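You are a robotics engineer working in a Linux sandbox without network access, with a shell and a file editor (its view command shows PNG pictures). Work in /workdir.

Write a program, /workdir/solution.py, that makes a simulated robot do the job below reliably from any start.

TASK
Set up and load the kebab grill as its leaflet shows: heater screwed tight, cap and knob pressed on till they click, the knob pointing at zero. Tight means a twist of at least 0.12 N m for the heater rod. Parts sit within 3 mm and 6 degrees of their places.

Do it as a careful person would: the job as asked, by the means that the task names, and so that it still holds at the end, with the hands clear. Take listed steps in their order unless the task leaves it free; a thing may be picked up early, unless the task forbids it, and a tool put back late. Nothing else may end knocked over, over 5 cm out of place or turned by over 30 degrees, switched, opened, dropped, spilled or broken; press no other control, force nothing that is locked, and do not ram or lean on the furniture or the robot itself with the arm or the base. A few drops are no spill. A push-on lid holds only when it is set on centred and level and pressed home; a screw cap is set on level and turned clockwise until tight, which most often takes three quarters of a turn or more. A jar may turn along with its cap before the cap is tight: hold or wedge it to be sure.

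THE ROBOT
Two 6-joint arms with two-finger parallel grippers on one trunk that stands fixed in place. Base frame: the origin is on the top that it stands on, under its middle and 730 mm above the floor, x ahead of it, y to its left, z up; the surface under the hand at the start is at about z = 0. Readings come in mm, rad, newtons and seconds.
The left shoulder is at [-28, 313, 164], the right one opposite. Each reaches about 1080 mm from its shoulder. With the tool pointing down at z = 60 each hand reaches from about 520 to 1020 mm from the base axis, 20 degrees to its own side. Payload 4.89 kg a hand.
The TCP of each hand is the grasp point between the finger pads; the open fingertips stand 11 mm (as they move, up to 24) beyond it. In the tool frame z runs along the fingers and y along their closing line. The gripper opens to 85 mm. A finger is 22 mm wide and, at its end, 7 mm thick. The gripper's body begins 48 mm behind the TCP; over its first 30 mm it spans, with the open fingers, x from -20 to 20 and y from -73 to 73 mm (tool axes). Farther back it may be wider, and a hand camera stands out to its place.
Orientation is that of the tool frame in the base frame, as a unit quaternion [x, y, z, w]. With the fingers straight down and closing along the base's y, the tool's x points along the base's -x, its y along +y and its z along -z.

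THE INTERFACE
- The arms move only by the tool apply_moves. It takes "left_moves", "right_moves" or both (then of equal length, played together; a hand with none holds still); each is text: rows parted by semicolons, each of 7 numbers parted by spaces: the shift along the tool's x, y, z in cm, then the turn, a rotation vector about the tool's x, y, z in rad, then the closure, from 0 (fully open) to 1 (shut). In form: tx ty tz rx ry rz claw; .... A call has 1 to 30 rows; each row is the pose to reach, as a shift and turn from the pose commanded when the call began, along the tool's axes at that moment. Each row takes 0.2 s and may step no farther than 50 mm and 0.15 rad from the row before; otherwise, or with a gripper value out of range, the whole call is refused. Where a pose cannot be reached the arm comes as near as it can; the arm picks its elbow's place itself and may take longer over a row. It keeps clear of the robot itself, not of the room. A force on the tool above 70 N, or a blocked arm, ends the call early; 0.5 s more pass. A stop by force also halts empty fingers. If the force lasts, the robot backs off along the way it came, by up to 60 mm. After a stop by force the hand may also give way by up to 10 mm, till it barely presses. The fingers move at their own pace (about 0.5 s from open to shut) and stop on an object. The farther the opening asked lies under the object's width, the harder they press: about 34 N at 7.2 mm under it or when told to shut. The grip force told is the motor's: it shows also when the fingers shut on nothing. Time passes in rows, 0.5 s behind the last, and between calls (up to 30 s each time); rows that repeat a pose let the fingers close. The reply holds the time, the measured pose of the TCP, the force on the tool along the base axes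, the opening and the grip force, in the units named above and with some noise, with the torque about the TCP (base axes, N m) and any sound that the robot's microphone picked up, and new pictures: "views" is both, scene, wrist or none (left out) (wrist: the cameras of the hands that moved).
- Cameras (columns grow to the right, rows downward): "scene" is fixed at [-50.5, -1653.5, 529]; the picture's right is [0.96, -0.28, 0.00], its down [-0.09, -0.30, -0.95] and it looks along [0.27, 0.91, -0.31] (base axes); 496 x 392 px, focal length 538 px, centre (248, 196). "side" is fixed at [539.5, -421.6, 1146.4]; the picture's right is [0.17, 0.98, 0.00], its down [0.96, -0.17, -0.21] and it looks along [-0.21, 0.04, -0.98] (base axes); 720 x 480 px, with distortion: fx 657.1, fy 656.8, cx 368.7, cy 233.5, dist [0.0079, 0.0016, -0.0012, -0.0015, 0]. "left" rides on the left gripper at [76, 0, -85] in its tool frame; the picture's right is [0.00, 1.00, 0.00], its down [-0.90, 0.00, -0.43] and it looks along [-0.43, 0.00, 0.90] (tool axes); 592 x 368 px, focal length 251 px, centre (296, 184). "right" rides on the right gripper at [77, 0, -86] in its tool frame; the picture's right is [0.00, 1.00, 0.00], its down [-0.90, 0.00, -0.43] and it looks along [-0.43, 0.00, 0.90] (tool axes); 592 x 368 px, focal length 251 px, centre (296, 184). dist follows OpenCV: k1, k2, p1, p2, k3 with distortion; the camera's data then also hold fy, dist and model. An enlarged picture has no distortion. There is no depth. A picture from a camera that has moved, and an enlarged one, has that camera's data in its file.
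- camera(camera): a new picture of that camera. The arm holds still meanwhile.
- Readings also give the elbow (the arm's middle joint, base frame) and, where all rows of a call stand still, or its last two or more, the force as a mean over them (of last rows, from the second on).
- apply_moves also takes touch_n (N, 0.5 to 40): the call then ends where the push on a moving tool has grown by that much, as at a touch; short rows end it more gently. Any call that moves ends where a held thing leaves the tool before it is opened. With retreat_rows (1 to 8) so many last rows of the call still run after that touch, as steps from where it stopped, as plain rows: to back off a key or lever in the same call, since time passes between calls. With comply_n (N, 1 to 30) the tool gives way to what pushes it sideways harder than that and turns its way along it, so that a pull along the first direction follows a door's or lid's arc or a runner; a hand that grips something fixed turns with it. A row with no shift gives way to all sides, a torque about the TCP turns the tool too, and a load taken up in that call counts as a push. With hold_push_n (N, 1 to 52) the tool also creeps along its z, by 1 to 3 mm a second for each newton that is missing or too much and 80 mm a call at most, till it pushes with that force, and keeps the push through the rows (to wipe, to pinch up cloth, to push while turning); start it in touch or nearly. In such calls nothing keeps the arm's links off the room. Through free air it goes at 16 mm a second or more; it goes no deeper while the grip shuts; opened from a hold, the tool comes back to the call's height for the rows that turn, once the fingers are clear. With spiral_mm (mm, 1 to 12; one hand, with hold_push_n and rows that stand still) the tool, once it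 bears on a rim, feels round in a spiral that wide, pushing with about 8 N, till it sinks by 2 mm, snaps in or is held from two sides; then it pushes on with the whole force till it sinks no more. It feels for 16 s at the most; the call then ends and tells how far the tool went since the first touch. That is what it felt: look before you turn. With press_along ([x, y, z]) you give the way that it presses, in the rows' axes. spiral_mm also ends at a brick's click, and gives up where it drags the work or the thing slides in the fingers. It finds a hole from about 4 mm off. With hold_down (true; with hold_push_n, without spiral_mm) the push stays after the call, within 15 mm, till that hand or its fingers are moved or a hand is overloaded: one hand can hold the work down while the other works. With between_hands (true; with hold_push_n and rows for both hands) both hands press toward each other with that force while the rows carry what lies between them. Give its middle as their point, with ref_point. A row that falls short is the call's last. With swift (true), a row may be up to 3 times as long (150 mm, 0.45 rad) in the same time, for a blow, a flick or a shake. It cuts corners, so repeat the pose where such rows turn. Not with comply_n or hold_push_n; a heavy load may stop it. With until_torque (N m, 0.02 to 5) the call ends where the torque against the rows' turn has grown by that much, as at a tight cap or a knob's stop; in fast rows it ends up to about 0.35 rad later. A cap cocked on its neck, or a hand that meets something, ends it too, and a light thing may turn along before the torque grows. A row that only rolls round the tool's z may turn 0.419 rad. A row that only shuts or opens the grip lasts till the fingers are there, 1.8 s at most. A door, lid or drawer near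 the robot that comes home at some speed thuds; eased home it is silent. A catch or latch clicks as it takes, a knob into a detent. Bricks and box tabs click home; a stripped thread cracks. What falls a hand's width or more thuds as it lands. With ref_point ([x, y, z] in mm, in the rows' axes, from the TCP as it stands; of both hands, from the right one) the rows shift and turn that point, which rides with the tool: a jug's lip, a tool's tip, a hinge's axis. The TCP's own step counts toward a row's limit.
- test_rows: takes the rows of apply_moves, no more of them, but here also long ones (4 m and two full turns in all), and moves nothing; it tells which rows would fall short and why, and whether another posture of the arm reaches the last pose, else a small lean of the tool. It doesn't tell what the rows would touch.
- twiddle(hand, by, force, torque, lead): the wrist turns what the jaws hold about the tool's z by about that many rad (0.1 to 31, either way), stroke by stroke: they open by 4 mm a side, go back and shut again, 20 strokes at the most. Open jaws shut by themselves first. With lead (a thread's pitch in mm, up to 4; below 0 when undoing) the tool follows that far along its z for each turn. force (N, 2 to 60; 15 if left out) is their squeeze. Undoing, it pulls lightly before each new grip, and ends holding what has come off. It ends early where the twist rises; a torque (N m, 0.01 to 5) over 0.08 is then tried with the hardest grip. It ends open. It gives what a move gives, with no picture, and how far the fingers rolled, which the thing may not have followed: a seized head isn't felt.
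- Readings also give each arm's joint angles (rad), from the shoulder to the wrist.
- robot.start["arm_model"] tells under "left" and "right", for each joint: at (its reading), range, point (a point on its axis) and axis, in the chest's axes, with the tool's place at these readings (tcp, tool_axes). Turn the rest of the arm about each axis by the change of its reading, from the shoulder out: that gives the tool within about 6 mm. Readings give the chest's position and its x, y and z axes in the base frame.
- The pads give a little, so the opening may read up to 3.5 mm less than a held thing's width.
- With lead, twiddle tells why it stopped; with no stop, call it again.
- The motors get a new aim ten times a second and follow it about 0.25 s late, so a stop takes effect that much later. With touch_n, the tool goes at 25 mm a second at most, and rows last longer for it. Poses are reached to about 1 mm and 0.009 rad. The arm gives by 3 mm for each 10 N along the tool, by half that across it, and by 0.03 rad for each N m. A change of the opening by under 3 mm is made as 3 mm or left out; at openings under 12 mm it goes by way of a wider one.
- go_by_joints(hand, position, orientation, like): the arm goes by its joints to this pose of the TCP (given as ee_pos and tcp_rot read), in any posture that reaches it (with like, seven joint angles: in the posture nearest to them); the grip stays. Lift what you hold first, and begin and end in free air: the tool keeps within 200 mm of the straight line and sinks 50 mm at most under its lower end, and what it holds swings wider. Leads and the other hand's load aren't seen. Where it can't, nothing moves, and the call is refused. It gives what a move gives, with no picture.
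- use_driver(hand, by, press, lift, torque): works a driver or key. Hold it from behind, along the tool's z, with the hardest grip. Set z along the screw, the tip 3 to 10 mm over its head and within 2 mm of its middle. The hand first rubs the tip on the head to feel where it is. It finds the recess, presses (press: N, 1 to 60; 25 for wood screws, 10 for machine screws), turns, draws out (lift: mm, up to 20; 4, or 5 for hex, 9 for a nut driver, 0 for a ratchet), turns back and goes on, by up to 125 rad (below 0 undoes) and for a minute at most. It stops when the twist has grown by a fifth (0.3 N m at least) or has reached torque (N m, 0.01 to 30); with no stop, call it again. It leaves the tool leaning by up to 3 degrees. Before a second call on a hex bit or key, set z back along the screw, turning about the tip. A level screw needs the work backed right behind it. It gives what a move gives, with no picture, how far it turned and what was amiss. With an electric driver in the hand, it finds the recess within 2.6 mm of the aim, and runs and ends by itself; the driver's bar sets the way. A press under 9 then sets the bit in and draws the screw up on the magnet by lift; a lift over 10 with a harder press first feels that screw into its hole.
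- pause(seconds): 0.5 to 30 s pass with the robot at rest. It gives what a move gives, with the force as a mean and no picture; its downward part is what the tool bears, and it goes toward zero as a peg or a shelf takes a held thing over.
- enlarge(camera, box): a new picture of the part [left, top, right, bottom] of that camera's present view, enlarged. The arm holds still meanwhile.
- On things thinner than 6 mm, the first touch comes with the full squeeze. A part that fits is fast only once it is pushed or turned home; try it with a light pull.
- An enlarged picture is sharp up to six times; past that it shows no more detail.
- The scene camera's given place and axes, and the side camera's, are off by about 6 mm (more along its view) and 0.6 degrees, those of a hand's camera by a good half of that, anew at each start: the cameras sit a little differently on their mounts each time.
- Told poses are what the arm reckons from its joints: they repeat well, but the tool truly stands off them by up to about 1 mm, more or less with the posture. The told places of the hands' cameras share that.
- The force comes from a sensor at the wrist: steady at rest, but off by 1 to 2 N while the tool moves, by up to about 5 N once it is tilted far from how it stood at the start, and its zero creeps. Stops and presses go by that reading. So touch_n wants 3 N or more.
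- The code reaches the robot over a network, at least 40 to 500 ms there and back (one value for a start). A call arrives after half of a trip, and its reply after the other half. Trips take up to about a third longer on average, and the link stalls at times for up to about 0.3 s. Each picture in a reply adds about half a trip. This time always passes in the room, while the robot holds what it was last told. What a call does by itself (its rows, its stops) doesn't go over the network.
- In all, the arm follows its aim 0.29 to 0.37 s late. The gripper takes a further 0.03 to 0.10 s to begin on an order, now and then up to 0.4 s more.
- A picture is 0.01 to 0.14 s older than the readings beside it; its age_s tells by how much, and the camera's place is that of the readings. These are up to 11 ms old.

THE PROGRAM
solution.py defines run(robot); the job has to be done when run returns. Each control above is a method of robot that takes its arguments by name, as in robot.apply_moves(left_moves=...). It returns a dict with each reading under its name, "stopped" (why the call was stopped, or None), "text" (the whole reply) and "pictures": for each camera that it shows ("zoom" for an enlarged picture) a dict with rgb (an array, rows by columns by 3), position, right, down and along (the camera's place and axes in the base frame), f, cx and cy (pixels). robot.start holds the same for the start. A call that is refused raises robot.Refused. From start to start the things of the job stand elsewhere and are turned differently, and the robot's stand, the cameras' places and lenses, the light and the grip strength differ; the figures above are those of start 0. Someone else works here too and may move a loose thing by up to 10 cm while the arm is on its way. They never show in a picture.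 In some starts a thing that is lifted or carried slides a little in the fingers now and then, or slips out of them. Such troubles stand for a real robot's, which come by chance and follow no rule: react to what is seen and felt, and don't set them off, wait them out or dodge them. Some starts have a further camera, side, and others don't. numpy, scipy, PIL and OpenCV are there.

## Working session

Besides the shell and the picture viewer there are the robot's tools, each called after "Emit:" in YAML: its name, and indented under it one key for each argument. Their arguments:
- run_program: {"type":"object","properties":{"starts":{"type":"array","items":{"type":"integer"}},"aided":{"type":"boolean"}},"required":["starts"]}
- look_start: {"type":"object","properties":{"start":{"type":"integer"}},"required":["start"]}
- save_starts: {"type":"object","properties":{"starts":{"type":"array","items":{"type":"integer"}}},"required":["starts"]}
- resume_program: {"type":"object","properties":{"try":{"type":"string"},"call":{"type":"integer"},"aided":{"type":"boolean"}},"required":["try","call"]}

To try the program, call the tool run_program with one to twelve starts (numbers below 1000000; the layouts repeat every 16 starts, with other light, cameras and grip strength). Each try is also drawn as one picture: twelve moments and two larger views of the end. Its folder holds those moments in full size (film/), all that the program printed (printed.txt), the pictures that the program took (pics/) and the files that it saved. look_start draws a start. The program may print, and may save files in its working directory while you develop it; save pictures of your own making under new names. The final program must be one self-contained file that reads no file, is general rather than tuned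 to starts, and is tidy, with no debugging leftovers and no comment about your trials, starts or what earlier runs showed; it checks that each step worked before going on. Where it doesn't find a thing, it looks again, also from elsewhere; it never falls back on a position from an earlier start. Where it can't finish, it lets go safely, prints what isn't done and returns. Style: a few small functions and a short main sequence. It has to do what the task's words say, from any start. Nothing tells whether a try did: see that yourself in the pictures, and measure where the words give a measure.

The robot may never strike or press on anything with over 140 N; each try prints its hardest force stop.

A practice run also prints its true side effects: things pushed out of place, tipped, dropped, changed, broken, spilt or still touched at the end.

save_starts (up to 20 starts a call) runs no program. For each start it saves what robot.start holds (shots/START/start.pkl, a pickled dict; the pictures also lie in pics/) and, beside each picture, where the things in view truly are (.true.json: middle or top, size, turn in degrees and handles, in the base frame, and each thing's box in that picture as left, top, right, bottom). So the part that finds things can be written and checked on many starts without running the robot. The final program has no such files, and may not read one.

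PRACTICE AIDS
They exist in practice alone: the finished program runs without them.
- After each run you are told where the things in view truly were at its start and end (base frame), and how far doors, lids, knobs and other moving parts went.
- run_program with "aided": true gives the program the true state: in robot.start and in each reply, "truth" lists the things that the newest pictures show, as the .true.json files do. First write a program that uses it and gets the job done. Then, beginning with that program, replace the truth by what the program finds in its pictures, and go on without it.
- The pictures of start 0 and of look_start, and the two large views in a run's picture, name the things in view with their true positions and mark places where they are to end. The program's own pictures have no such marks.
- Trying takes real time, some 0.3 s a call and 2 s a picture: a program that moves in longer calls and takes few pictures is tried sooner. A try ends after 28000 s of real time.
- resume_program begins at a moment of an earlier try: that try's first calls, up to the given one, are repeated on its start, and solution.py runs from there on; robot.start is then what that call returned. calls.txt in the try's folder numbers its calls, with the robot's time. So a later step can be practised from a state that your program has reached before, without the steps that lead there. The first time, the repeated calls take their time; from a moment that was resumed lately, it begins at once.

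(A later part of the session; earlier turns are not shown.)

```bash
cd /workdir && cat src/60_plan.py
```

```text
# ---------------------------------------------------------------- planning a part's way

@dataclass
class Handling:
    """How a kind is held and seated."""
    width: float                # between the pads
    lowest: float               # the lowest level on the part that the pads reach
    tilts: tuple                # of the tool against the part, in degrees, the best first; above 0 the camera is low
    seats: np.ndarray           # in the grill's frame
    mouth: float                # how far above its seat the part meets the grill
    beyond: tuple = (11.5,)     # how far the pads reach past the part's axis
    play: tuple = (16,)         # how much wider than the part the hand opens


CENTRE = np.zeros((1, 3))
HANDLING = {HEATER: Handling(25.6, 116, (0, 20, -20, 45, -45), shift(CENTRE + PLATE * Z), 12),
            TUBE: Handling(46.4, 106, (0, 20, -20, 45, -45, 55), shift(CENTRE + PLATE * Z), 146, (13,)),
            CAP: Handling(22.2, 8, (0, 15, -15, 30, -30), shift(CENTRE + 181.5 * Z), 14.5),
            CUP: Handling(52, 8, (12, 20, 0, 30, -20, -35), shift(PEGS + PLATE * Z), 26, play=(14, 8)),
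            SKEWER: Handling(15.6, 145, (40, 34), shift(PEGS + PLATE * Z), 26, (12, 9, 6), (14, 7)),
            KNOB: Handling(26, 3, (0, 15, -15, 30, -30, 45, -45, 60, -60), shift(CENTRE - SHAFT_OUT * X + 32.5 * Z), 10, (10.5,))}
RISE, CUP_DROP = 75, 11


@dataclass
class Leg:
    """One carry: the arm, its opening, the tool's pose in the part's frame, and the part's pose at the end."""
    cost: float
    arm: Arm
    opening: float
    grip: np.ndarray
    goal: np.ndarray


class Grips:
    """The ways to hold a kind: `poses` of the tool in the part's frame, by style and by spin around the part."""

    def __init__(self, kind, tilts):
        handling = HANDLING[kind]
        tilt, beyond, play = grid(rad(tilts), handling.beyond, handling.play).T
        tips = np.c_[np.sign(tilt) * (beyond - 11 * np.cos(tilt)), 0 * tilt, handling.lowest + 11 * np.abs(np.sin(tilt))]
        styles = shift(tips) @ DOWN @ turn(Y, -tilt) @ shift(-fingertip(handling.width) * Z)
        self.kind, self.poses, self.openings = kind, turn(Z, circle(24)) @ styles[:, None], handling.width + play
        self.costs = grid(*(np.arange(len(values)) for values in (tilts, handling.beyond, handling.play))) @ (0.8, 1, 2)

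    def rate(self, world, arm, T, top):
        """The cost of each grip for a part at T, for a hand that comes down from `top` above; infinite where it cannot."""
        tools = T @ self.poses
        rises = np.r_[0, 12, np.linspace(30, top, int(top / 35) + 1)]
        reach = shift(np.outer([fingertip(HANDLING[self.kind].width) - fingertip(o) for o in self.openings], Z))
        q = joints_for(arm.side, shift(np.outer(rises, Z))[:, None, None] @ tools @ reach[:, None])
        low, high = arm.yaw_range(arm.yaw_towards(world.grill.middle), world.solids())
        usable = (np.abs(np.diff(q, axis=0)).max((0, 3)) < 0.5) & (tools[..., 2, 2] < 0.1) & (np.abs(tools[..., 2, 1]) < 0.55)
        usable &= (low < q[0, ..., 0]) & (q[0, ..., 0] < high)
        strain = (((q[0] - LIMITS.mean(1)) / np.ptp(LIMITS, axis=1) * 2) ** 4).sum(-1)
        costs = np.where(usable, 2 * strain + self.costs[:, None] / 2, np.inf)
        distance = world.obstacles(arm)
        for level, opening in product(q, np.unique(self.openings)):
            chosen = np.isfinite(costs) & (self.openings == opening)[:, None]
            gaps, radii = arm.gaps(level[chosen], distance, opening)
            crowding = np.exp(-np.maximum(gaps, 0) / (2 + 0.25 * radii)) @ np.sqrt(radii) / 12
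            costs[chosen] += np.where(gaps.min(1) > 0.3, crowding, np.inf)
        return costs

    def rate_all(self, world, T, top=RISE):
        return np.stack([self.rate(world, arm, T, top) for arm in world.arms])

    def leg(self, world, start, end, goal, keyed=False):
        """The cheapest carry, from the costs at its two ends; a keyed part may not spin at its goal."""
        totals = start + (end if keyed else end.min(-1, keepdims=True))
        arm, style, spin = np.unravel_index(totals.argmin(), totals.shape)
        more = 0 if keyed else circle(24)[end[arm, style].argmin()] - circle(24)[spin]
        return Leg(totals.min(), world.arms[arm], self.openings[style], self.poses[style, spin], goal @ turn(Z, more))


def hover_height(kind):
    return HANDLING[kind].mouth + 22


def seat_costs(world, grips, seat):
    drop = CUP_DROP if grips.kind is CUP else 0
    return grips.rate_all(world, shift(drop * Z) @ seat, max(hover_height(grips.kind), RISE))


def direct_leg(world, part, seat):
    grips = Grips(part.kind, HANDLING[part.kind].tilts)
    return grips.leg(world, grips.rate_all(world, part.T), seat_costs(world, grips, seat), seat, part.kind is KNOB)


def free_places(world, part):
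    """Poses in which a part could be put down on level ground, well clear of all else, the nearest first."""
    kind, middle = part.kind, world.grill.middle
    attitudes = lying(kind, 12) if kind in (SKEWER, HEATER) else turn(Z, circle(6 if kind is KNOB else 1))
    spots = grid(np.arange(130, 560, 30), middle[1] + np.arange(-540, 560, 30), [0])
    poses = (shift(spots)[:, None] @ attitudes).reshape(-1, 4, 4)
    spheres = Part(kind, np.eye(4)).spheres()
    centres = apply(poses, spheres[:, :3])
    rim = (centres[:, :, None] + (spheres[0, 3] + 8) * apply(turn(Z, circle(4)), X[None])[:, 0]).reshape(len(poses), -1, 3)
    heights = np.maximum(np.maximum(world.floor.height(rim), world.room.height(rim)), 0)
    others = np.vstack([MAST] + [cylinder(arm.base * (1, 1, 0), arm.base, 100) for arm in world.arms] + [p.solids() for p in world.besides(part)])
    level = np.flatnonzero((np.ptp(heights, axis=1) < 1) & (heights[:, 0] <= world.BOARD))
    level = level[cylinder_distance(centres[level], others).min(1) > spheres[0, 3] + 20]
    poses = shift(np.outer(heights[level, 0], Z)) @ poses[level]
    unsure = ~np.isfinite(world.ground[tuple(np.moveaxis((rim[level, :, :2] - world.CORNER) / 4, -1, 0).astype(int))]).all(1)
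    way = norm(at(poses @ kind.middle) - part.middle, axis=1) + norm(at(poses @ kind.middle) - middle, axis=1)
    return poses[np.argsort(way + 400 * unsure + 300 * rng.random(len(way)))]


def relay_leg(world, part, seat):
    """The cheapest carry to a free place from where the part can be taken to its seat."""
    seating = Grips(part.kind, HANDLING[part.kind].tilts)
    moving = Grips(part.kind, (90, 65, -90, -65, 45) if part.kind is SKEWER else (*HANDLING[part.kind].tilts, 45, -45))
    start, end = moving.rate_all(world, part.T), seat_costs(world, seating, seat)
    legs = []
    for place in free_places(world, part)[:80] if np.isfinite(start).any() and np.isfinite(end).any() else ():
        place = place if place[2, 2] > 0.5 else pointing(axis_of(place), at(place))
        second = seating.leg(world, seating.rate_all(world, place), end, seat, part.kind is KNOB)
        if second.cost < np.inf:
            first = moving.leg(world, start, moving.rate_all(world, place), place, part.kind is KNOB and part.upright)
            first.cost += second.cost
            legs += [first] if first.cost < np.inf else []
        if len(legs) >= 6:
            break
    if not legs:
        raise Trouble(f'no way to move the {part.kind.name}')
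    return min(legs, key=lambda leg: leg.cost)


def burden(world, part):
    """How much of the other loose parts lies on top of a part."""
    solids = part.solids()
    points = np.linspace(solids[:, :3], solids[:, 3:6], 4)[None] + np.outer([12, 24, 36], Z)[:, None, None]
    others = np.vstack([MAST] + [other.solids() for other in world.besides(part) if not other.placed])
    return (cylinder_distance(points, others) < 0.5 * solids[:, 6] + 1).any(0).sum()
```

```bash
cd /workdir && cat src/70_hand.py src/80_steps.py; cat dev/go.sh dev/build.sh dev/m_try.py dev/ck.py dev/log.py dev/lg.sh
```

```text
# ---------------------------------------------------------------- handling a part

def fit_closely(world, part, views):
    """A part's pose from close views; one that nearly stands upright is taken to do so."""
    swing = 0.2 if part.kind in (SKEWER, CUP, CAP, KNOB) else 0.06
    fit = refine(part, views, 9, swing, world.besides(part), rounds=6)
    level = pointing(Z, at(fit.T), fit.T[:3, 0])
    if fit.T[2, 2] > np.cos(rad(7)):
        fit = refine(Part(part.kind, level), views, 2, 0, world.besides(part), rounds=2)
        note('z',fit.T[2,3])
        fit.T[2, 3] = next((z for z in (0, world.BOARD) if abs(fit.T[2, 3] - z) < 2.5), fit.T[2, 3])
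        return fit
    return Part(part.kind, pointing(axis_of(fit.T), at(fit.T)), fit.score)


def inspect(world, part):
    """Measures a loose part and the ground around it from close by; a part that is not there is struck off."""
    kind = part.kind
    middle = at(part.T @ shift(0.65 * kind.length * Z))
    views = world.look(middle, 250, [330 if kind.length > 100 else 220])
    fit = fit_closely(world, part, views)
    note('inspect', kind.name, at(fit.T), axis_of(fit.T), fit.score, 'moved', norm(fit.middle - part.middle))
    if fit.score < STOCK[kind][1]:
        world.parts.remove(part)
        world.mirages.append(part)
        raise Trouble(f'a {kind.name} is not where it was seen')
    part.T, part.score = fit.T, fit.score
    world.scan_closely(*views, middle)
    if kind is KNOB:
        find_mark(world, part, views)


def find_mark(world, knob, views):
    """Turns the knob's frame to its red mark, looking at either end of one that lies."""
    for end in (0, 1, -1):
        if end:
            wanted = unit(end * axis_of(knob.T) + 1.4 * Z)
            views = world.look(knob.middle, 220, [150], base=0, wish=lambda sights: 20 * (1 + axis_of(sights) @ wanted))
        T = with_mark(knob, views)
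        if T is not None:
            knob.T = T if T[2, 2] > 0.8 else pointing(axis_of(T), at(T))
            return
    raise Trouble("the knob's mark does not show")


def reach_for(world, part, leg):
    """Checks from above that the part is still there, and takes the open hand down around it."""
    arm = leg.arm
    if leg.cost == np.inf:
        raise Trouble(f'the {part.kind.name} is out of reach')
    arm.other.rest()
    arm.grip(leg.opening)
    arm.travel(joints_for(arm.side, shift(RISE * Z) @ part.T @ leg.grip))
    view = arm.photo(part.outline(), 110)
    seen = refine(part, [view], 4, 0.03, world.besides(part), (1, 1, 0, 0, 0, not part.upright), shift(part.middle))
    note('check', part.kind.name, seen.score, seen.middle - part.middle)
    if seen.score < 0.7 * STOCK[part.kind][1] or norm(seen.middle - part.middle) > 5:
        raise Trouble(f'the {part.kind.name} has been moved')
    part.T = seen.T
    if not arm.glide(shift(20 * Z) @ part.T @ leg.grip, 5, touch_n=6)['stopped']:
        arm.glide(part.T @ leg.grip, 2, touch_n=4)
    if norm(at(arm.T) - at(part.T @ leg.grip)) > 4:
        raise Trouble(f'the fingers met something beside the {part.kind.name}')
    return arm


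def pick_up(world, part, leg):
    arm = reach_for(world, part, leg)
    arm.grip(HANDLING[part.kind].width - 10)
    grasp = inv(arm.T) @ part.T
    arm.held, arm.grasp = part, pointing(axis_of(grasp) * (1, 0, 1), at(grasp) * (1, 0, 1), grasp[:3, 0])
    check_grip(arm)
    arm.glide(shift(15 * Z) @ arm.T, 5)
    arm.glide(shift(RISE * Z) @ part.T @ leg.grip, 15)
    check_grip(arm)


def check_grip(arm):
    if not -4.5 < arm.read('opening') - HANDLING[arm.held.kind].width < 3:
        raise Trouble(f'the {arm.held.kind.name} is not in the hand')


def let_go(arm, opening, rise=RISE):
    """Opens the hand and takes it up; gives the part that it held."""
    part = arm.held
    if part:
        part.T, arm.held = arm.holding().T, None
    arm.grip(opening)
    arm.glide(shift(rise * Z) @ arm.T, 12)
    return part


def put_down(leg):
    """Sets the held part on the table."""
    arm, tool = leg.arm, leg.goal @ leg.grip
    arm.travel(joints_for(arm.side, shift(RISE * Z) @ tool))
    check_grip(arm)
    if not arm.glide(shift(18 * Z) @ tool, 5, touch_n=5)['stopped']:
        arm.glide(shift(-1 * Z) @ tool, 1.5, touch_n=3)
    let_go(arm, leg.opening)


def fit_in_hand(arm, view):
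    """The held part's pose: much as it was gripped, unless the view clearly says that it has slid."""
    held, frame = arm.holding(), arm.T @ shift(10 * Z)
    firm = refine(held, [view], 1.5, 0.02, (), (1, 0.6, 0.1, 0.2, 1 if held.kind is SKEWER else 0.3, 0.1), frame, 3, 0.2)
    slid = refine(held, [view], 8, 0.15, (), (1, 0.15, 1, 0.05, 1, 0.05), frame, 7, 0.2)
    for p in (firm,slid): note('  hand',p.score,(at(p.T)-at(held.T))@arm.T[:3,:3],np.degrees(rotvec(p.T@inv(held.T))@arm.T[:3,:3]))
    return slid if slid.score > 1.15 * firm.score else firm


def line_up(world, arm, seat, height):
    """Brings the held part to a height right above its seat, by views of both; gives the tool's pose at the seat."""
    kind = arm.held.kind
    for _ in range(4):
        check_grip(arm)
        pegs = apply(world.grill.T, PEGS + PEG_TOP * Z)
        pegs = pegs[np.argsort(norm(pegs - at(world.grill.T @ seat) + 60 * arm.T[:3, 0], axis=1))[:2]]
        view = arm.photo(np.vstack([arm.holding().outline(), at(world.grill.T @ seat), pegs]), 150)
        held = fit_in_hand(arm, view)
        others = [part for part in world.parts if part is not arm.held and part is not world.grill]
        grill = refine(world.grill, [view], 4, 0.01, others + [held], (1, 1, 0, 0, 0, 1), world.grill.T)
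        note('line_up', kind.name, 'grill', grill.score, at(grill.T) - at(world.grill.T))
        if min(held.score, grill.score) < 0.1:
            raise Trouble(f'the {kind.name} or its seat does not show')
        arm.grasp = inv(arm.T) @ held.T
        world.move_grill(grill.T)
        goal = world.grill.T @ seat
        goal = goal if kind is KNOB else pointing(Z, at(goal), held.T[:3, 0])
        change = goal @ inv(held.T)
        off, tool = norm((at(held.T) - at(goal))[:2]), goal @ inv(arm.grasp)
        steady(arm, shift(height * Z) @ tool)
        if off < 3 and norm(rotvec(change)) < 0.04:
            return tool
    raise Trouble(f'the {kind.name} could not be lined up')


def steady(arm, tool):
    """Takes the tool to a pose, and corrects what it still lacks, as it counts at the held part's lower end."""
    for _ in range(3):
        if arm.glide(tool, 6, touch_n=8)['stopped']:
            raise Trouble(f'the {arm.held.kind.name} met something')
        if norm(at((arm.T - tool) @ arm.grasp)[:2]) < 0.4:
            break


def lower(arm, tool, depth=0.0, force=5):
    """Lowers the tool gently towards a pose, or a depth beyond it; gives how far above it the tool has stopped."""
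    gap = (at(arm.T) - at(tool))[2]
    while gap + depth > 0.5:
        gap = max(gap - 55, -depth)
        if arm.glide(shift(gap * Z) @ tool, 2, touch_n=force)['stopped']:
            break
    return (at(arm.T) - at(tool))[2]


def press(arm, force, rows=2, **options):
    """Pushes straight down with a force."""
    return arm.play(np.zeros((rows, 6)), hold_push_n=force, press_along=(-arm.T[2, :3]).tolist(), **options)


# ---------------------------------------------------------------- the leaflet's steps

def seat_heater(world, arm, seat):
    """Sets the heater on its thread, makes sure that the thread has caught, and screws it tight."""
    tool = line_up(world, arm, seat, 19)
    note('gap',lower(arm, tool, -8))
    press(arm, 8)
    if axis_of(arm.T)[2] < -0.995:
        arm.play(np.outer(np.linspace(0.2, 1, 5), np.eye(6)[5]) * min(1.6, 2.8 - abs(arm.q[5])), hold_push_n=6)
        here = arm.T
        if not arm.glide(shift(5 * Z) @ here, 1, touch_n=6)['stopped']:
            raise Trouble("the heater's thread has not caught")
        arm.glide(here)
    else:
        heater = let_go(arm, 45)
        grips = Grips(HEATER, (0,))
        costs = grips.rate_all(world, heater.T)
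        arm = reach_for(world, heater, grips.leg(world, costs, costs, heater.T))
    for _ in range(4):
        reply = world.call('twiddle', hand=arm.side, by=20, force=25, torque=TIGHT, lead=2.4)
        arm.closure = 1 - arm.read('opening') / 85
        if 'rose to the torque' in reply['text']:
            return arm
    raise Trouble('the heater does not come tight')


def seat_tube(world, arm, seat):
    """Lowers the tube over the heater and then over the socket."""
    lower(arm, line_up(world, arm, seat, 160), -19)
    tool = line_up(world, arm, seat, 19)
    if lower(arm, tool, 2) > 4:
        press(arm, 10, spiral_mm=4)
    expect_depth(arm, tool, 3)
    return arm


def seat_by_pressing(world, arm, seat):
    """Sets the cap or the knob on its pin and presses it on."""
    tool = line_up(world, arm, seat, HANDLING[arm.held.kind].mouth + 7)
    note('gap',lower(arm, tool, 2))
    reply = press(arm, 48, spiral_mm=4)
    note('gap',(at(arm.T) - at(tool))[2], {k:v for k,v in reply.items() if not k.startswith(('left','right','chest','text','pict'))})
    press(arm, 2)
    expect_depth(arm, tool, 3)
    return arm


def seat_cup(world, arm, seat):
    """Lowers a cup over its peg until the fingers are just above the other cups."""
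    tool = line_up(world, arm, seat, HANDLING[CUP].mouth + 6)
    if lower(arm, tool, -CUP_DROP, 3) > CUP_DROP + 4:
        press(arm, 8, spiral_mm=4)
    expect_depth(arm, tool, CUP_DROP + 4)
    return arm


def seat_skewer(world, arm, seat):
    """Lowers a skewer's point into its peg."""
    tool = line_up(world, arm, seat, HANDLING[SKEWER].mouth + 7)
    lower(arm, tool, 12, 3)
    expect_depth(arm, tool, 10)
    return arm


def expect_depth(arm, tool, most):
    note('depth',(at(arm.T) - at(tool)))
    if (at(arm.T) - at(tool))[2] > most:
        raise Trouble(f'the {arm.held.kind.name} does not go down')


TIGHT = 0.2
SEATING = {HEATER: seat_heater, TUBE: seat_tube, CAP: seat_by_pressing, CUP: seat_cup, SKEWER: seat_skewer, KNOB: seat_by_pressing}


def confirm(world, arm, part, seat):
    """Looks whether a part sits in its place, and notes it as placed if it does."""
    goal = Part(part.kind, world.grill.T @ seat)
    view = arm.photo(goal.outline(), 120)
    fit = refine(goal, [view], 6, 0.06, world.besides(part), (0.1, 0.1, 1, 1, 1, 0), goal.T, 5)
    note('confirm', part.kind.name, fit.score, at(fit.T) - at(goal.T), np.degrees(rotvec(inv(goal.T) @ fit.T)))
    part.T, part.placed = goal.T, True


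def install(world, part, leg, seat):
    """Carries a part to its seat, seats it and lets go."""
    arm, hover = leg.arm, hover_height(part.kind)
    pick_up(world, part, leg)
    arm.travel(joints_for(arm.side, shift(hover * Z) @ leg.goal @ leg.grip))
    for attempt in range(3):
        try:
            arm = SEATING[part.kind](world, arm, seat)
            break
        except Trouble as trouble:
            note('again:', trouble)
            check_grip(arm)
            arm.glide(shift(Z * max(0, hover - (arm.holding().T - world.grill.T @ seat)[2, 3])) @ arm.T, 6)
            if attempt == 2:
                raise
    let_go(arm, leg.opening, 60)
    confirm(world, arm, part, seat)


def set_aside(world, part, seat):
    leg = relay_leg(world, part, seat)
    note('relay', leg.cost, leg.arm.side, axis_of(leg.grip), at(leg.goal), axis_of(leg.goal))
    pick_up(world, part, leg)
    put_down(leg)


def open_seats(world, kind):
    """The seats of a kind that are still empty, those far from the shoulders first."""
    taken = [at(part.T) for part in world.all(kind) if part.placed]
    seats = [s for s in HANDLING[kind].seats if all(norm(at(world.grill.T @ s) - place) > 20 for place in taken)]
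    return sorted(seats, key=lambda s: -min(norm(at(world.grill.T @ s) - arm.base) for arm in world.arms))


def in_the_way(world, kind):
    """Loose parts of other kinds that lie where a kind has to go."""
    room = np.array([cylinder(at(T) + 4 * Z, at(T) + 150 * Z, kind.radius + 22) for T in world.grill.T @ open_seats(world, kind)])
    points = {part: np.linspace(at(part.T), at(part.T @ shift(part.kind.length * Z)), 30) for part in world.parts if not part.placed}
    return [part for part in points if part.kind is not kind and cylinder_distance(points[part], room).min() < 0]


def advance(world, kind):
    """Does the next thing towards filling a seat of a kind."""
    seat = open_seats(world, kind)[0]
    if len(world.all(kind)) < STOCK[kind][0]:
        look_for(world, kind)
    blockers = in_the_way(world, kind)
    goal = world.grill.T @ (HANDLING[blockers[0].kind].seats[0] if blockers else seat)
    choice = blockers or world.loose(kind)
    least = min((part.tries, burden(world, part)) for part in choice)
    choice = [part for part in choice if (part.tries, burden(world, part)) == least]
    part = min(choice, key=lambda p: direct_leg(world, p, goal).cost if kind is SKEWER else norm(p.middle - at(goal)))
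    part.tries += 1
    inspect(world, part)
    leg = direct_leg(world, part, goal)
    note('leg', leg.cost, leg.arm.side, axis_of(leg.grip), leg.opening)
    if blockers or leg.cost == np.inf:
        set_aside(world, part, goal)
        part.tries -= 1
    else:
        install(world, part, leg, seat)


def look_for(world, kind):
    if not world.loose(kind):
        raise Trouble(f'a {kind.name} was not found')
#!/bin/bash
# go.sh [run call]: dev build, optionally resuming from a checkpoint
cd /workdir; if [ -n "$1" ]; then echo "RESUME='/workdir/runs/$1/ck_$2.pkl'"; else echo "RESUME=None"; fi > tmp/resume.py
dev/build.sh dev/log.py dev/ck.py tmp/resume.py ${MAIN:-dev/m_try.py}; echo "def note(*a): pass" >> dev/lib.py; (cd tmp; python3 -c "import sys; sys.path.insert(0,'..'); import solution")
#!/bin/bash
# usage: build.sh [extra files...]  -> solution.py
cd /workdir; cat src/[0-8]*.py "$@" > solution.py; cat src/[0-8]*.py > dev/lib.py

import time,os,traceback
def run(robot):
    r=Logged(robot); t0=time.time()
    if RESUME: w=restore(RESUME,r)
    else:
        w=World(r); views=survey(w)
        for v in views: v.cache={}
        dump(w,f'ck_{r.n}.pkl',[v.__dict__ for v in views])
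    try:
        for kind in HANDLING:
            while open_seats(w,kind):
                advance(w,kind); dump(w,f'ck_{r.n}.pkl'); note('== done',kind.name,r.n,round(time.time()-t0))
    except Trouble as e: print(r.n,e); w.call('camera',camera='scene')
import pickle
KINDS={k.name:k for k in [GRILL,*STOCK]}
def dump(w,name,extra=None):
    d={k:v for k,v in w.__dict__.items() if k not in('robot','room','floor','arms','left','right','parts','grill','mirages')}
    d['readings']={k:v for k,v in w.readings.items() if k not in('pictures',)}
    for k in('parts','mirages'): d[k]=[{**p.__dict__,'kind':p.kind.name} for p in getattr(w,k)]
    d['armstate']=[(a.mount,a.closure) for a in w.arms]; d['extra']=extra; d['points']=w.points.astype(np.float32)
    pickle.dump(d,open(name,'wb'))
def restore(name,robot=None):
    d=pickle.load(open(name,'rb')); w=World.__new__(World); w.__dict__.update(d); w.robot=robot
    w.points=w.points.astype(float)
    w.left,w.right=w.arms=[Arm(w,'left'),Arm(w,'right')]
    for a,(m,c) in zip(w.arms,d['armstate']): a.mount,a.closure=m,c
    for k in('parts','mirages'): setattr(w,k,[Part(**{**p,'kind':KINDS[p['kind']]}) if isinstance(p,dict) else Part(KINDS[p[0]],*p[1:]) for p in d[k]])
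    w.grill=w.parts[0]
    if robot: w.readings.update(robot.start)
    w.map_room(); return w

import time as _time, re as _re
_LOG=open('log.txt','w')
def note(*a):
    print(*[np.round(x,2).tolist() if isinstance(x,(np.ndarray,float)) else x for x in a],file=_LOG,flush=True)
class Logged:
    def __init__(self,robot): self.r,self.start,self.Refused,self.n=robot,robot.start,robot.Refused,0
    def __getattr__(self,name):
        def call(**k):
            self.n+=1
            side=next((s for s in('left','right') if s+'_moves' in k),k.get('hand',k.get('camera')))
            opts={a:b for a,b in k.items() if not a.endswith('_moves') and a not in('hand','camera','views')}
            try: r=getattr(self.r,name)(**k)
            except self.Refused as e:
                self.n-=1; note('REFUSED',name,e); raise
            line=f'#{self.n} {name} {side or ""} {opts or ""}'
            if side and side+'_ee_pos' in r:
                rows=k.get(side+'_moves','').split(';')
                line+=f" rows={len(rows)} last=[{' '.join('%.2f'%float(v) for v in rows[-1].split())}] t={r['clock']} p={r[side+'_ee_pos']} q={[round(v,2) for i,v in enumerate(r[side+'_joint angles']) if i!=2]} F={r[side+'_ft_force']} M={r[side+'_torque']} o={r[side+'_opening']} g={r[side+'_gripper_force']}"
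            known=('left joints','right joints','clock','left_','right_','chest','pictures','picture')
            rest=[l for l in r.get('text','').split('\n') if l.strip() and not l.startswith(known)] if name not in('camera','enlarge') else []
            note(line,'|',' / '.join(rest)[:500])
            return r
        return call
#!/bin/bash
# usage: lg.sh run from [to]   compact log
awk -v a=$2 -v b=${3:-99999} '/^#/{n=substr($1,2)+0} n>=a&&n<=b' /workdir/runs/$1/log.txt | grep -v -E '^#[0-9]+ (pause|enlarge|camera)' | sed -E "s/apply_moves //; s/ t=[0-9.]+//; s/ q=\[[^]]*\]//; s/ last=\[[^]]*\]//; s/, /,/g; s/ \| *$//" | cut -c1-${W:-330}
```

```bash
cd /workdir && cat src/00*.py src/10_base.py src/20_view.py; cat dev/data.py dev/fits.py
```

```text
"""Sets up and loads the kebab grill: heater, glass tube, cap, drip cups, skewers, knob.

Lengths are in mm, angles in rad, and a pose is a 4 x 4 matrix (or a stack of them) in the base frame.
"""
from dataclasses import dataclass
from itertools import product

import cv2
import numpy as np
from scipy import ndimage
from scipy.optimize import least_squares
from scipy.spatial.transform import Rotation

cv2.setNumThreads(1)
X, Y, Z = np.eye(3)
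rad, norm, inv = np.radians, np.linalg.norm, np.linalg.inv
rng = np.random.default_rng(0)


class Trouble(Exception):
    """A step did not work, but may be tried again."""


# ---------------------------------------------------------------- geometry

def pose(axes=np.eye(3), place=(0, 0, 0)):
    axes, place = np.asarray(axes, float), np.asarray(place, float)
    T = np.zeros(np.broadcast_shapes(axes.shape[:-2], place.shape[:-1]) + (4, 4))
    T[..., :3, :3], T[..., :3, 3], T[..., 3, 3] = axes, place, 1
    return T


def shift(offset):
    return pose(place=offset)


def turn(axis, angle=1.0):
    vector = np.asarray(angle, float)[..., None] * axis
    return pose(Rotation.from_rotvec(vector.reshape(-1, 3)).as_matrix().reshape(vector.shape + (3,)))


def at(T):
    return T[..., :3, 3]


def axis_of(T):
    return T[..., :3, 2]


def apply(T, points):
    return points @ np.swapaxes(T[..., :3, :3], -1, -2) + T[..., None, :3, 3]


def dot(a, b):
    return (a * b).sum(-1)


def unit(v):
    return v / (norm(v, axis=-1, keepdims=True) + 1e-9)


def pointing(axis, place=(0, 0, 0), towards=(0.0007, 0.0011, 1)):
    """The pose whose z is the given axis and whose x is nearest to `towards`."""
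    z = unit(np.asarray(axis, float))
    y = unit(np.cross(z, towards))
    return pose(np.stack([np.cross(y, z), y, z], -1), place)


def rotvec(T):
    return Rotation.from_matrix(T[..., :3, :3]).as_rotvec()


def grid(*ranges):
    return np.stack(np.meshgrid(*ranges, indexing='ij'), -1).reshape(-1, len(ranges))


def circle(n):
    return np.arange(n) * 2 * np.pi / n


def cylinder(start, end, radius):
    return np.r_[start, end, radius]


def cylinder_distance(points, cylinders):
    """Distance from each point to the nearest of the solid cylinders."""
    start, end, radius = cylinders[:, :3], cylinders[:, 3:6], cylinders[:, 6]
    middle, axis, half = (start + end) / 2, unit(end - start), norm(end - start, axis=1) / 2
    along = points @ axis.T - dot(middle, axis)
    squared = dot(points, points)[..., None] - 2 * points @ middle.T + dot(middle, middle) - along ** 2
    a, r = np.abs(along) - half, np.sqrt(np.maximum(squared, 0)) - radius
    return np.where((a > 0) & (r > 0), np.sqrt(a * a + r * r), np.maximum(a, r)).min(-1)


# ---------------------------------------------------------------- the robot's body

MIRROR = {'right': np.array([1, 1, 1]), 'left': np.array([1, -1, 1])}
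SHOULDER = np.array([60, -420, 164.0])
UPPER, FORE, SIDEWAYS, WRIST, TOOL = 425, 392, 134, 100, 242
LIMITS = np.array([[-2.9, 2.9], [-1.6, 1.9], [0.25, 2.8], [-1.1, 4.7], [0.2, 2.9], [-2.9, 2.9]])
MAST = np.array([cylinder((12, 0, 0), (12, 0, 100), 48), cylinder((75, 0, 105), (-85, 0, 105), 32),
                 cylinder((14, 0, 110), (-180, 0, 860), 22), cylinder((-170, -130, 860), (-170, 130, 860), 90)])
CAMERA = pose([[0, -0.903, -0.43], [1, 0, 0], [0, -0.43, 0.903]], (77, 0, -86))
DOWN = turn(Y, np.pi)


def skeleton(side, q):
    """The arm's links as (start, end, radius), from the foot to the flange, and the tool's pose."""
    yaw, lean, bend, pitch, tilt, roll = np.moveaxis(np.asarray(q, float)[..., None], -2, 0)
    ahead = np.cos(yaw) * X + np.sin(yaw) * Y
    side_way = np.cross(Z, ahead)

    def leaning(angle):
        return np.sin(angle) * ahead + np.cos(angle) * Z

    base = SHOULDER + 0 * ahead
    elbow = base + UPPER * leaning(lean)
    wrist = elbow + FORE * leaning(lean + bend)
    link = leaning(lean + bend - pitch + np.pi / 2)
    z = side_way * np.cos(tilt) - leaning(lean + bend - pitch) * np.sin(tilt)
    x = -link * np.cos(roll) - np.cross(z, link) * np.sin(roll)
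    knee = wrist + SIDEWAYS * side_way
    head = knee + WRIST * link
    links = [(base - 164 * Z, base + 10 * Z, 70), (base + 50 * side_way, base + 150 * side_way, 66),
             (base + 138 * side_way, elbow + 138 * side_way, 54), (elbow + 150 * side_way, elbow + 10 * side_way, 68),
             (elbow + 7 * side_way, wrist + 7 * side_way, 48), (wrist - 20 * side_way, knee, 48),
             (knee - 22 * link, head, 48), (head - 22 * z, head + 85 * z, 46)]
    m = MIRROR[side]
    tool = pose(np.stack([x * m, np.cross(z * m, x * m), z * m], -1), (head + TOOL * z) * m)
    return [(a * m, b * m, r) for a, b, r in links], tool


def joints_for(side, T):
    """Joint angles that put the tool at these poses, in the arm's usual posture; NaN where there are none."""
    m = MIRROR[side]
    x, z = T[..., :3, 0] * m, axis_of(T) * m
    head = at(T) * m - TOOL * z - SHOULDER
    with np.errstate(invalid='ignore', divide='ignore'):
        yaw = np.arctan2(head[..., 1], head[..., 0]) - np.arcsin(SIDEWAYS / np.hypot(head[..., 0], head[..., 1]))
        ahead = np.cos(yaw)[..., None] * X + np.sin(yaw)[..., None] * Y
        link = unit(np.cross(z, np.cross(Z, ahead)))
        out, up = dot(head - WRIST * link, ahead), dot(head - WRIST * link, Z)
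        bend = np.arccos((out ** 2 + up ** 2 - UPPER ** 2 - FORE ** 2) / (2 * UPPER * FORE))
        lean = np.arctan2(out, up) - np.arctan2(FORE * np.sin(bend), UPPER + FORE * np.cos(bend))
        q = np.stack([yaw, lean, bend, lean + bend - np.arctan2(-link[..., 2], dot(link, ahead)),
                      np.arccos(dot(z, np.cross(Z, ahead))), np.arctan2(-dot(x, np.cross(z, link)), -dot(x, link))], -1)
    q = (q - LIMITS.mean(1) + np.pi) % (2 * np.pi) - np.pi + LIMITS.mean(1)
    return np.where(((q >= LIMITS[:, 0]) & (q <= LIMITS[:, 1])).all(-1, keepdims=True), q, np.nan)


def fingertip(opening):
    """How far the fingertips stand beyond the TCP."""
    return 24 - 13 * (min(opening, 85) / 85) ** 2.5


def hand_spheres(opening):
    """Spheres (x, y, z, radius) that cover the gripper and its camera, in the tool's frame."""
    y, tip = opening / 2, fingertip(opening)
    outer = np.array([0, 53 + 11 * opening / 85, -62 - 24 * opening / 85, 16])
    finger = [(x, y + 3.3, tip - z, 3.5) for x in (-7.5, 0, 7.5) for z in (3.5, 11, 19, 28)]
    finger += [(x, y + 8, tip - z, 5.5) for x in (-3, 3) for z in (11, 20, 29)]
    finger += [(x, y + out, tip - z, 12) for x in (-6, 6) for out, z in ((10, 43), (22, 50))]
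    finger += [outer, (outer + (0, y + 22, tip - 50, 20)) / 2, (0, 15 + y / 3, -62, 21), (0, 27, -85, 21)]
    body = [(0, 0, -122, 44), (-44, 0, -94, 22), (-44, 0, -110, 22), (81, 0, -100, 24), (55, 0, -118, 12)]
    return np.vstack([finger, np.multiply(finger, (1, -1, 1, 1)), body])


def link_spheres(links):
    """Spheres along the moving links: their centres, radii and link numbers."""
    spheres = [(a + (b - a) * t, r, k) for k, ((a, b, r), n) in enumerate(zip(links, (0, 3, 8, 3, 9, 4, 3, 4)))
               for t in np.linspace(0, 1, n)]
    centres, radii, numbers = zip(*spheres)
    return np.stack(centres, -2), np.array(radii, float), np.array(numbers)


def segment_distance(points, start, end):
    span = (end - start)[..., None, :]
    offset = points - start[..., None, :]
    return norm(offset - np.clip(dot(offset, span) / dot(span, span), 0, 1)[..., None] * span, axis=-1)


# ---------------------------------------------------------------- pictures

class View:
    """A picture with its camera's pose; `hidden` marks the pixels that are not to be looked at."""

    def __init__(self, picture, arm, robot_spheres):
        axes = Rotation.from_matrix(np.stack([picture[k] for k in ('right', 'down', 'along')], -1)).as_matrix()
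        self.told = pose(axes, picture['position'])
        self.side, self.T = arm.side, self.told @ arm.mount
        self.f, self.centre = picture['f'], np.array([picture['cx'], picture['cy']]) - 0.5
        self.rgb, self.robot = picture['rgb'], robot_spheres
        self.hide(())

    def hide(self, parts):
        """Marks the robot and these parts as hidden."""
        self.hidden, self.cache = np.zeros(self.rgb.shape[:2], np.uint8), {}
        for *centre, radius in np.vstack([self.robot] + [part.spheres() + (0, 0, 0, 3) for part in parts]):
            outline = apply(pointing(centre - at(self.T), centre) @ turn(Z, circle(12)), radius * X[None])[:, 0]
            if self.depth(outline).min() > 5:
                cv2.fillConvexPoly(self.hidden, self.project(outline).round().astype(np.int32), 1)

    def depth(self, points):
        return (points - at(self.T)) @ axis_of(self.T)

    def project(self, points):
        local = (points - at(self.T)) @ self.T[:3, :3]
        return self.centre + self.f * local[..., :2] / np.maximum(local[..., 2:], 1)

    def ray(self, pixels):
        """The lines of sight through these pixels, one unit deep."""
        return (pixels - self.centre) / self.f @ self.T[:3, :2].T + axis_of(self.T)


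def sample(image, pixels, outside=0):
    """The image's values at these pixels, of any shape."""
    flat = np.asarray(pixels, np.float32).reshape(-1, 2)
    rows = np.resize(flat, (-(-len(flat) // 1024), 1024, 2))
    values = cv2.remap(image, rows, None, cv2.INTER_LINEAR, borderValue=(outside,) * 4)
    return values.reshape(rows.shape[0] * 1024, -1)[:len(flat)].reshape(pixels.shape[:-1] + image.shape[2:])


def stereo(a, b, middle, near, far):
    """Surface points around `middle`, between two depths, from two views that were taken side by side."""
    if (at(b.T) - at(a.T)) @ a.T[:3, 0] < 0:
        a, b = b, a
    base = at(b.T) - at(a.T)
    axes = pointing(base, towards=axis_of(a.T))[:3, :3] @ [[0, 0, 1], [0, -1, 0], [1, 0, 0]]
    least = int(a.f * norm(base) / far)
    count = (int(a.f * norm(base) / near) - least) // 16 * 16 + 16
    local = (middle - at(a.T)) @ axes
    height, width = a.hidden.shape
    pixels = grid(np.arange(height) - height / 2, np.arange(-count, width) - width / 2)[:, ::-1].reshape(height, -1, 2)
    rays = (pixels / a.f + local[:2] / local[2]) @ axes[:, :2].T + axes[:, 2]
    seen = [view.project(at(view.T) + 1000 * (rays - offset / a.f * axes[:, 0])) for view, offset in ((a, 0), (b, least))]
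    images = [cv2.GaussianBlur(sample(view.rgb, p), (0, 0), 0.8) for view, p in zip((a, b), seen)]
    matcher = cv2.StereoSGBM_create(0, count, 5, P1=600, P2=4000, disp12MaxDiff=1, preFilterCap=31, uniquenessRatio=10,
                                    speckleWindowSize=200, speckleRange=1, mode=cv2.STEREO_SGBM_MODE_SGBM_3WAY)
    disparity = matcher.compute(*images) / 16
    points = at(a.T) + rays * (a.f * norm(base) / (np.maximum(disparity, 1) + least))[..., None]
    good = (disparity > 1) & (disparity < count - 2)
    for view in (a, b):
        good &= sample(view.hidden, view.project(points), 1) == 0
    return points[good]


def levelled(points):
    """Surface points, raised or lowered so that the table's top among them lies at zero."""
    plan = np.c_[points[:, :2] - points[:, :2].mean(0), np.ones(len(points))]
    low = np.abs(points[:, 2]) < 25
    plane = np.r_[0, 0, np.percentile(points[low, 2], 35)]
    for tolerance in (8, 5, 3, 2, 2):
        near = np.abs(points[:, 2] - plan @ plane) < tolerance
        plane = np.linalg.lstsq(plan[near], points[near, 2], rcond=None)[0]
    return points - np.outer(plan @ plane, Z)


def agreement(points, view, surface):
    """For each point: 1 if the surface seen from a view passes through it, -1 if it lies beyond it, else 0."""
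    depths = np.full(np.add(view.hidden.shape, 4) // 2, np.nan)
    rows, columns = depths.shape

    def cells(p):
        return tuple(np.clip(view.project(p) / 2 + 1, 0, (columns - 1, rows - 1)).astype(int).T[::-1])

    np.fmin.at(depths, cells(surface), view.depth(surface))
    depths[[0, -1]] = depths[:, [0, -1]] = np.nan
    gap = depths[cells(points)] - view.depth(points)
    return (np.abs(gap) < 14).astype(int) - (gap > 22)


def height_map(points, corner, shape, cell, share, least):
    """The height under which a share of each cell's points lie; NaN for cells with too few."""
    cells = np.round((points[:, :2] - corner) / cell).astype(int)
    inside = ((cells >= 0) & (cells < shape)).all(1)
    numbers, z = np.ravel_multi_index(cells[inside].T, shape), points[inside, 2]
    order = np.lexsort((z, numbers))
    numbers, first, count = np.unique(numbers[order], return_index=True, return_counts=True)
    heights = np.full(shape, np.nan)
    heights.flat[numbers[count >= least]] = z[order][first + (share * (count - 1)).astype(int)][count >= least]
    return heights
import sys,glob,pickle,json,time; sys.path.insert(0,'/workdir/dev')
from lib import *
from PIL import Image
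np.set_printoptions(precision=2,suppress=True,linewidth=160)
def mk(d):
    v=View.__new__(View); v.__dict__.update(d); v.cache={}; return v
def survey_views(s):
    f=sorted(glob.glob(f'/workdir/runs/01[01]_start{s}/views.pkl'))[-1]
    d=pickle.load(open(f,'rb'))
    return {k:([mk(x) for x in v] if k=='first' else (v[0],[mk(x) for x in v[1]])) for k,v in d.items()}
def truth(s):
    th={}
    for f in glob.glob(f'/workdir/shots/{s}/pics/*.true.json'):
        for t in json.load(open(f))['things']: th[(t['name'],tuple(t['centre']))]=t
    return list(th.values())
def tile(ims,cols):
    H=max(i.shape[0] for i in ims); W=max(i.shape[1] for i in ims); rows=-(-len(ims)//cols)
    m=np.zeros((rows*H,cols*W,3),np.uint8)
    for k,im in enumerate(ims): m[k//cols*H:k//cols*H+im.shape[0],k%cols*W:k%cols*W+im.shape[1]]=im
    return m
def show(im,name='m'): Image.fromarray(im).save(f'/workdir/tmp/{name}.png')
def overlay(view,parts,scale=1,color=(0,255,255),paints=False,dens=2):
    im=cv2.resize(view.rgb,None,fx=scale,fy=scale,interpolation=cv2.INTER_CUBIC)
    for p in parts:
        m=p.kind.marks(apply(inv(p.T),at(view.T)[None])[0],dens)
        uv=((view.project(apply(p.T,m[:,:3]))+0.5)*scale).astype(int)
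        for (u,v),c in zip(uv,m[:,7]):
            if 0<=u<im.shape[1] and 0<=v<im.shape[0] and (c<0 or paints): im[v,u]=color if c<0 else (255,255,0)
    return im
def tiltof(T): return round(float(np.degrees(np.arccos(np.clip(T[2,2],-1,1)))))
def f(x,n=0): return np.round(np.asarray(x,float),n).astype(int if n==0 else float).tolist()
def load(run):
    d=pickle.load(open(f'/workdir/runs/{run}/views.pkl','rb'))
    return {k:([mk(x) for x in v] if isinstance(v,list) else v) for k,v in d.items()}
def _hide(self,parts):
    if not hasattr(self,'robot'):
        self.base=self.hidden.copy(); self.robot=np.zeros((0,4))
    _h(self,parts)
    if hasattr(self,'base'): self.hidden|=self.base
_h=View.hide; View.hide=_hide
exec(open('/workdir/dev/ck.py').read())
def world(run,first=True):
    fs=sorted(glob.glob(f'/workdir/runs/{run}/ck_*.pkl'),key=lambda s:int(s.split('_')[-1][:-4]))
    w=restore(fs[0] if first is True else fs[-1] if first is False else f'/workdir/runs/{run}/ck_{first}.pkl')
    return w,[mk(x) for x in w.extra or []]
def pic(run,n,w,side,opening=85):
    fn=glob.glob(f'/workdir/runs/{run}/pics/{n:03d}_*.png')[0]; j=json.load(open(fn[:-4]+'.json'))
    j['rgb']=np.array(Image.open(fn).convert('RGB')); arm=getattr(w,side)
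    v=View(j,arm,np.zeros((0,4))); v.tool=v.told@inv(CAMERA); h=hand_spheres(opening)
    v.robot=np.c_[apply(v.tool,h[:,:3]),h[:,3]]; v.hide(()); return v
from data import *
RUNS={0:'014_start0',5:'013_start5',7:'014_start7',12:'014_start12'}
HAND={0:dict(heater=(406,396,80),cap=(411,260,15),knob=(474,221,10),tube=(543,288,65)),
      5:dict(heater=(414,366,80),cap=(341,295,20),knob=(399,159,20),tube=(186,510,23)),
      7:dict(heater=(417,351,80),cap=(419,216,20),knob=(450,145,20),tube=(206,222,30)),
      12:dict(heater=(409,358,80),cap=(587,224,15),knob=(356,227,13),tube=(385,308,75))}
GY={0:-430,5:-399,7:-499,12:5}
def lying(kind,n): return shift(kind.radius*Z)@turn(Z,circle(n))@turn(Y,np.pi/2)@inv(kind.middle)
def cases(name,kind):
    out=[]
    for s,r in RUNS.items():
        d=load(r)
        if name=='cup':
            todo=[(k,np.array(truth_order(s,k))) for k in d if str(k).startswith('cup')]
        else: todo=[(name,np.add(HAND[s][name],GY[s]*Y))]
        for k,c in todo:
            if k not in d: continue
            lie=(name,s) in(('tube',5),('tube',7),('knob',12))
            sp=c*(1,1,0)+grid(np.arange(-15,16,3.),np.arange(-15,16,3.),[0,10])
            p=search(kind,lying(kind,48) if lie else [np.eye(4)],sp,d[k],1)[0]
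            out.append((s,k,refine(p,d[k],6,0.12,rounds=6),d[k]))
    return out
def truth_order(s,k):
    return pickle.load(open('/workdir/tmp/tr.pkl','rb'))[s][k]
def crop(v,parts,size=440,w=None,**k):
    p=parts[0]; c=v.project(p.middle); w=w or max(p.kind.length*.55,p.kind.radius*1.5); sc=size/(2*w*v.f/v.depth(p.middle))
    im=np.pad(overlay(v,parts,sc,**k),((size,size),(size,size),(0,0))); c=(c*sc).astype(int)+size
    return im[c[1]-size//2:c[1]+size//2,c[0]-size//2:c[0]+size//2]
def tune(name,make,p0,steps,cs,free=(1,1,1,1,1,0),iters=3):
    p=dict(p0)
    def total(p):
        k=make(**p); return np.mean([Match(Part(k,c[2].T),c[3],0.25,density=2)(c[2].T[None])[0] for c in cs])
    for it in range(iters):
        for key,st in steps.items():
            vals=p[key]+st*np.arange(-4,5)
            sc=[total({**p,key:v}) for v in vals]; p[key]=round(float(vals[np.argmax(sc)]),2)
        cs=[(s,k,refine(Part(make(**p),q.T),vs,2,0.04,free=free),vs) for s,k,q,vs in cs]
        print(name,p,f(total(p),3))
    for s,k,q,vs in cs: print('  ',s,k,f(at(q.T),1),f(axis_of(q.T),3),f(q.score,2))
    return cs
def calibrated(s):
    d=load(RUNS[s]); M={k:inv(d['cal'+k][0].told)@d['cal'+k][0].T for k in('left','right')}
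    vs=[v for k in range(4) for v in d[k][1::2]]
    for v in vs: v.T=v.told@M[v.side]
    return d,vscat: 'src/00*.py': No such file or directory
```

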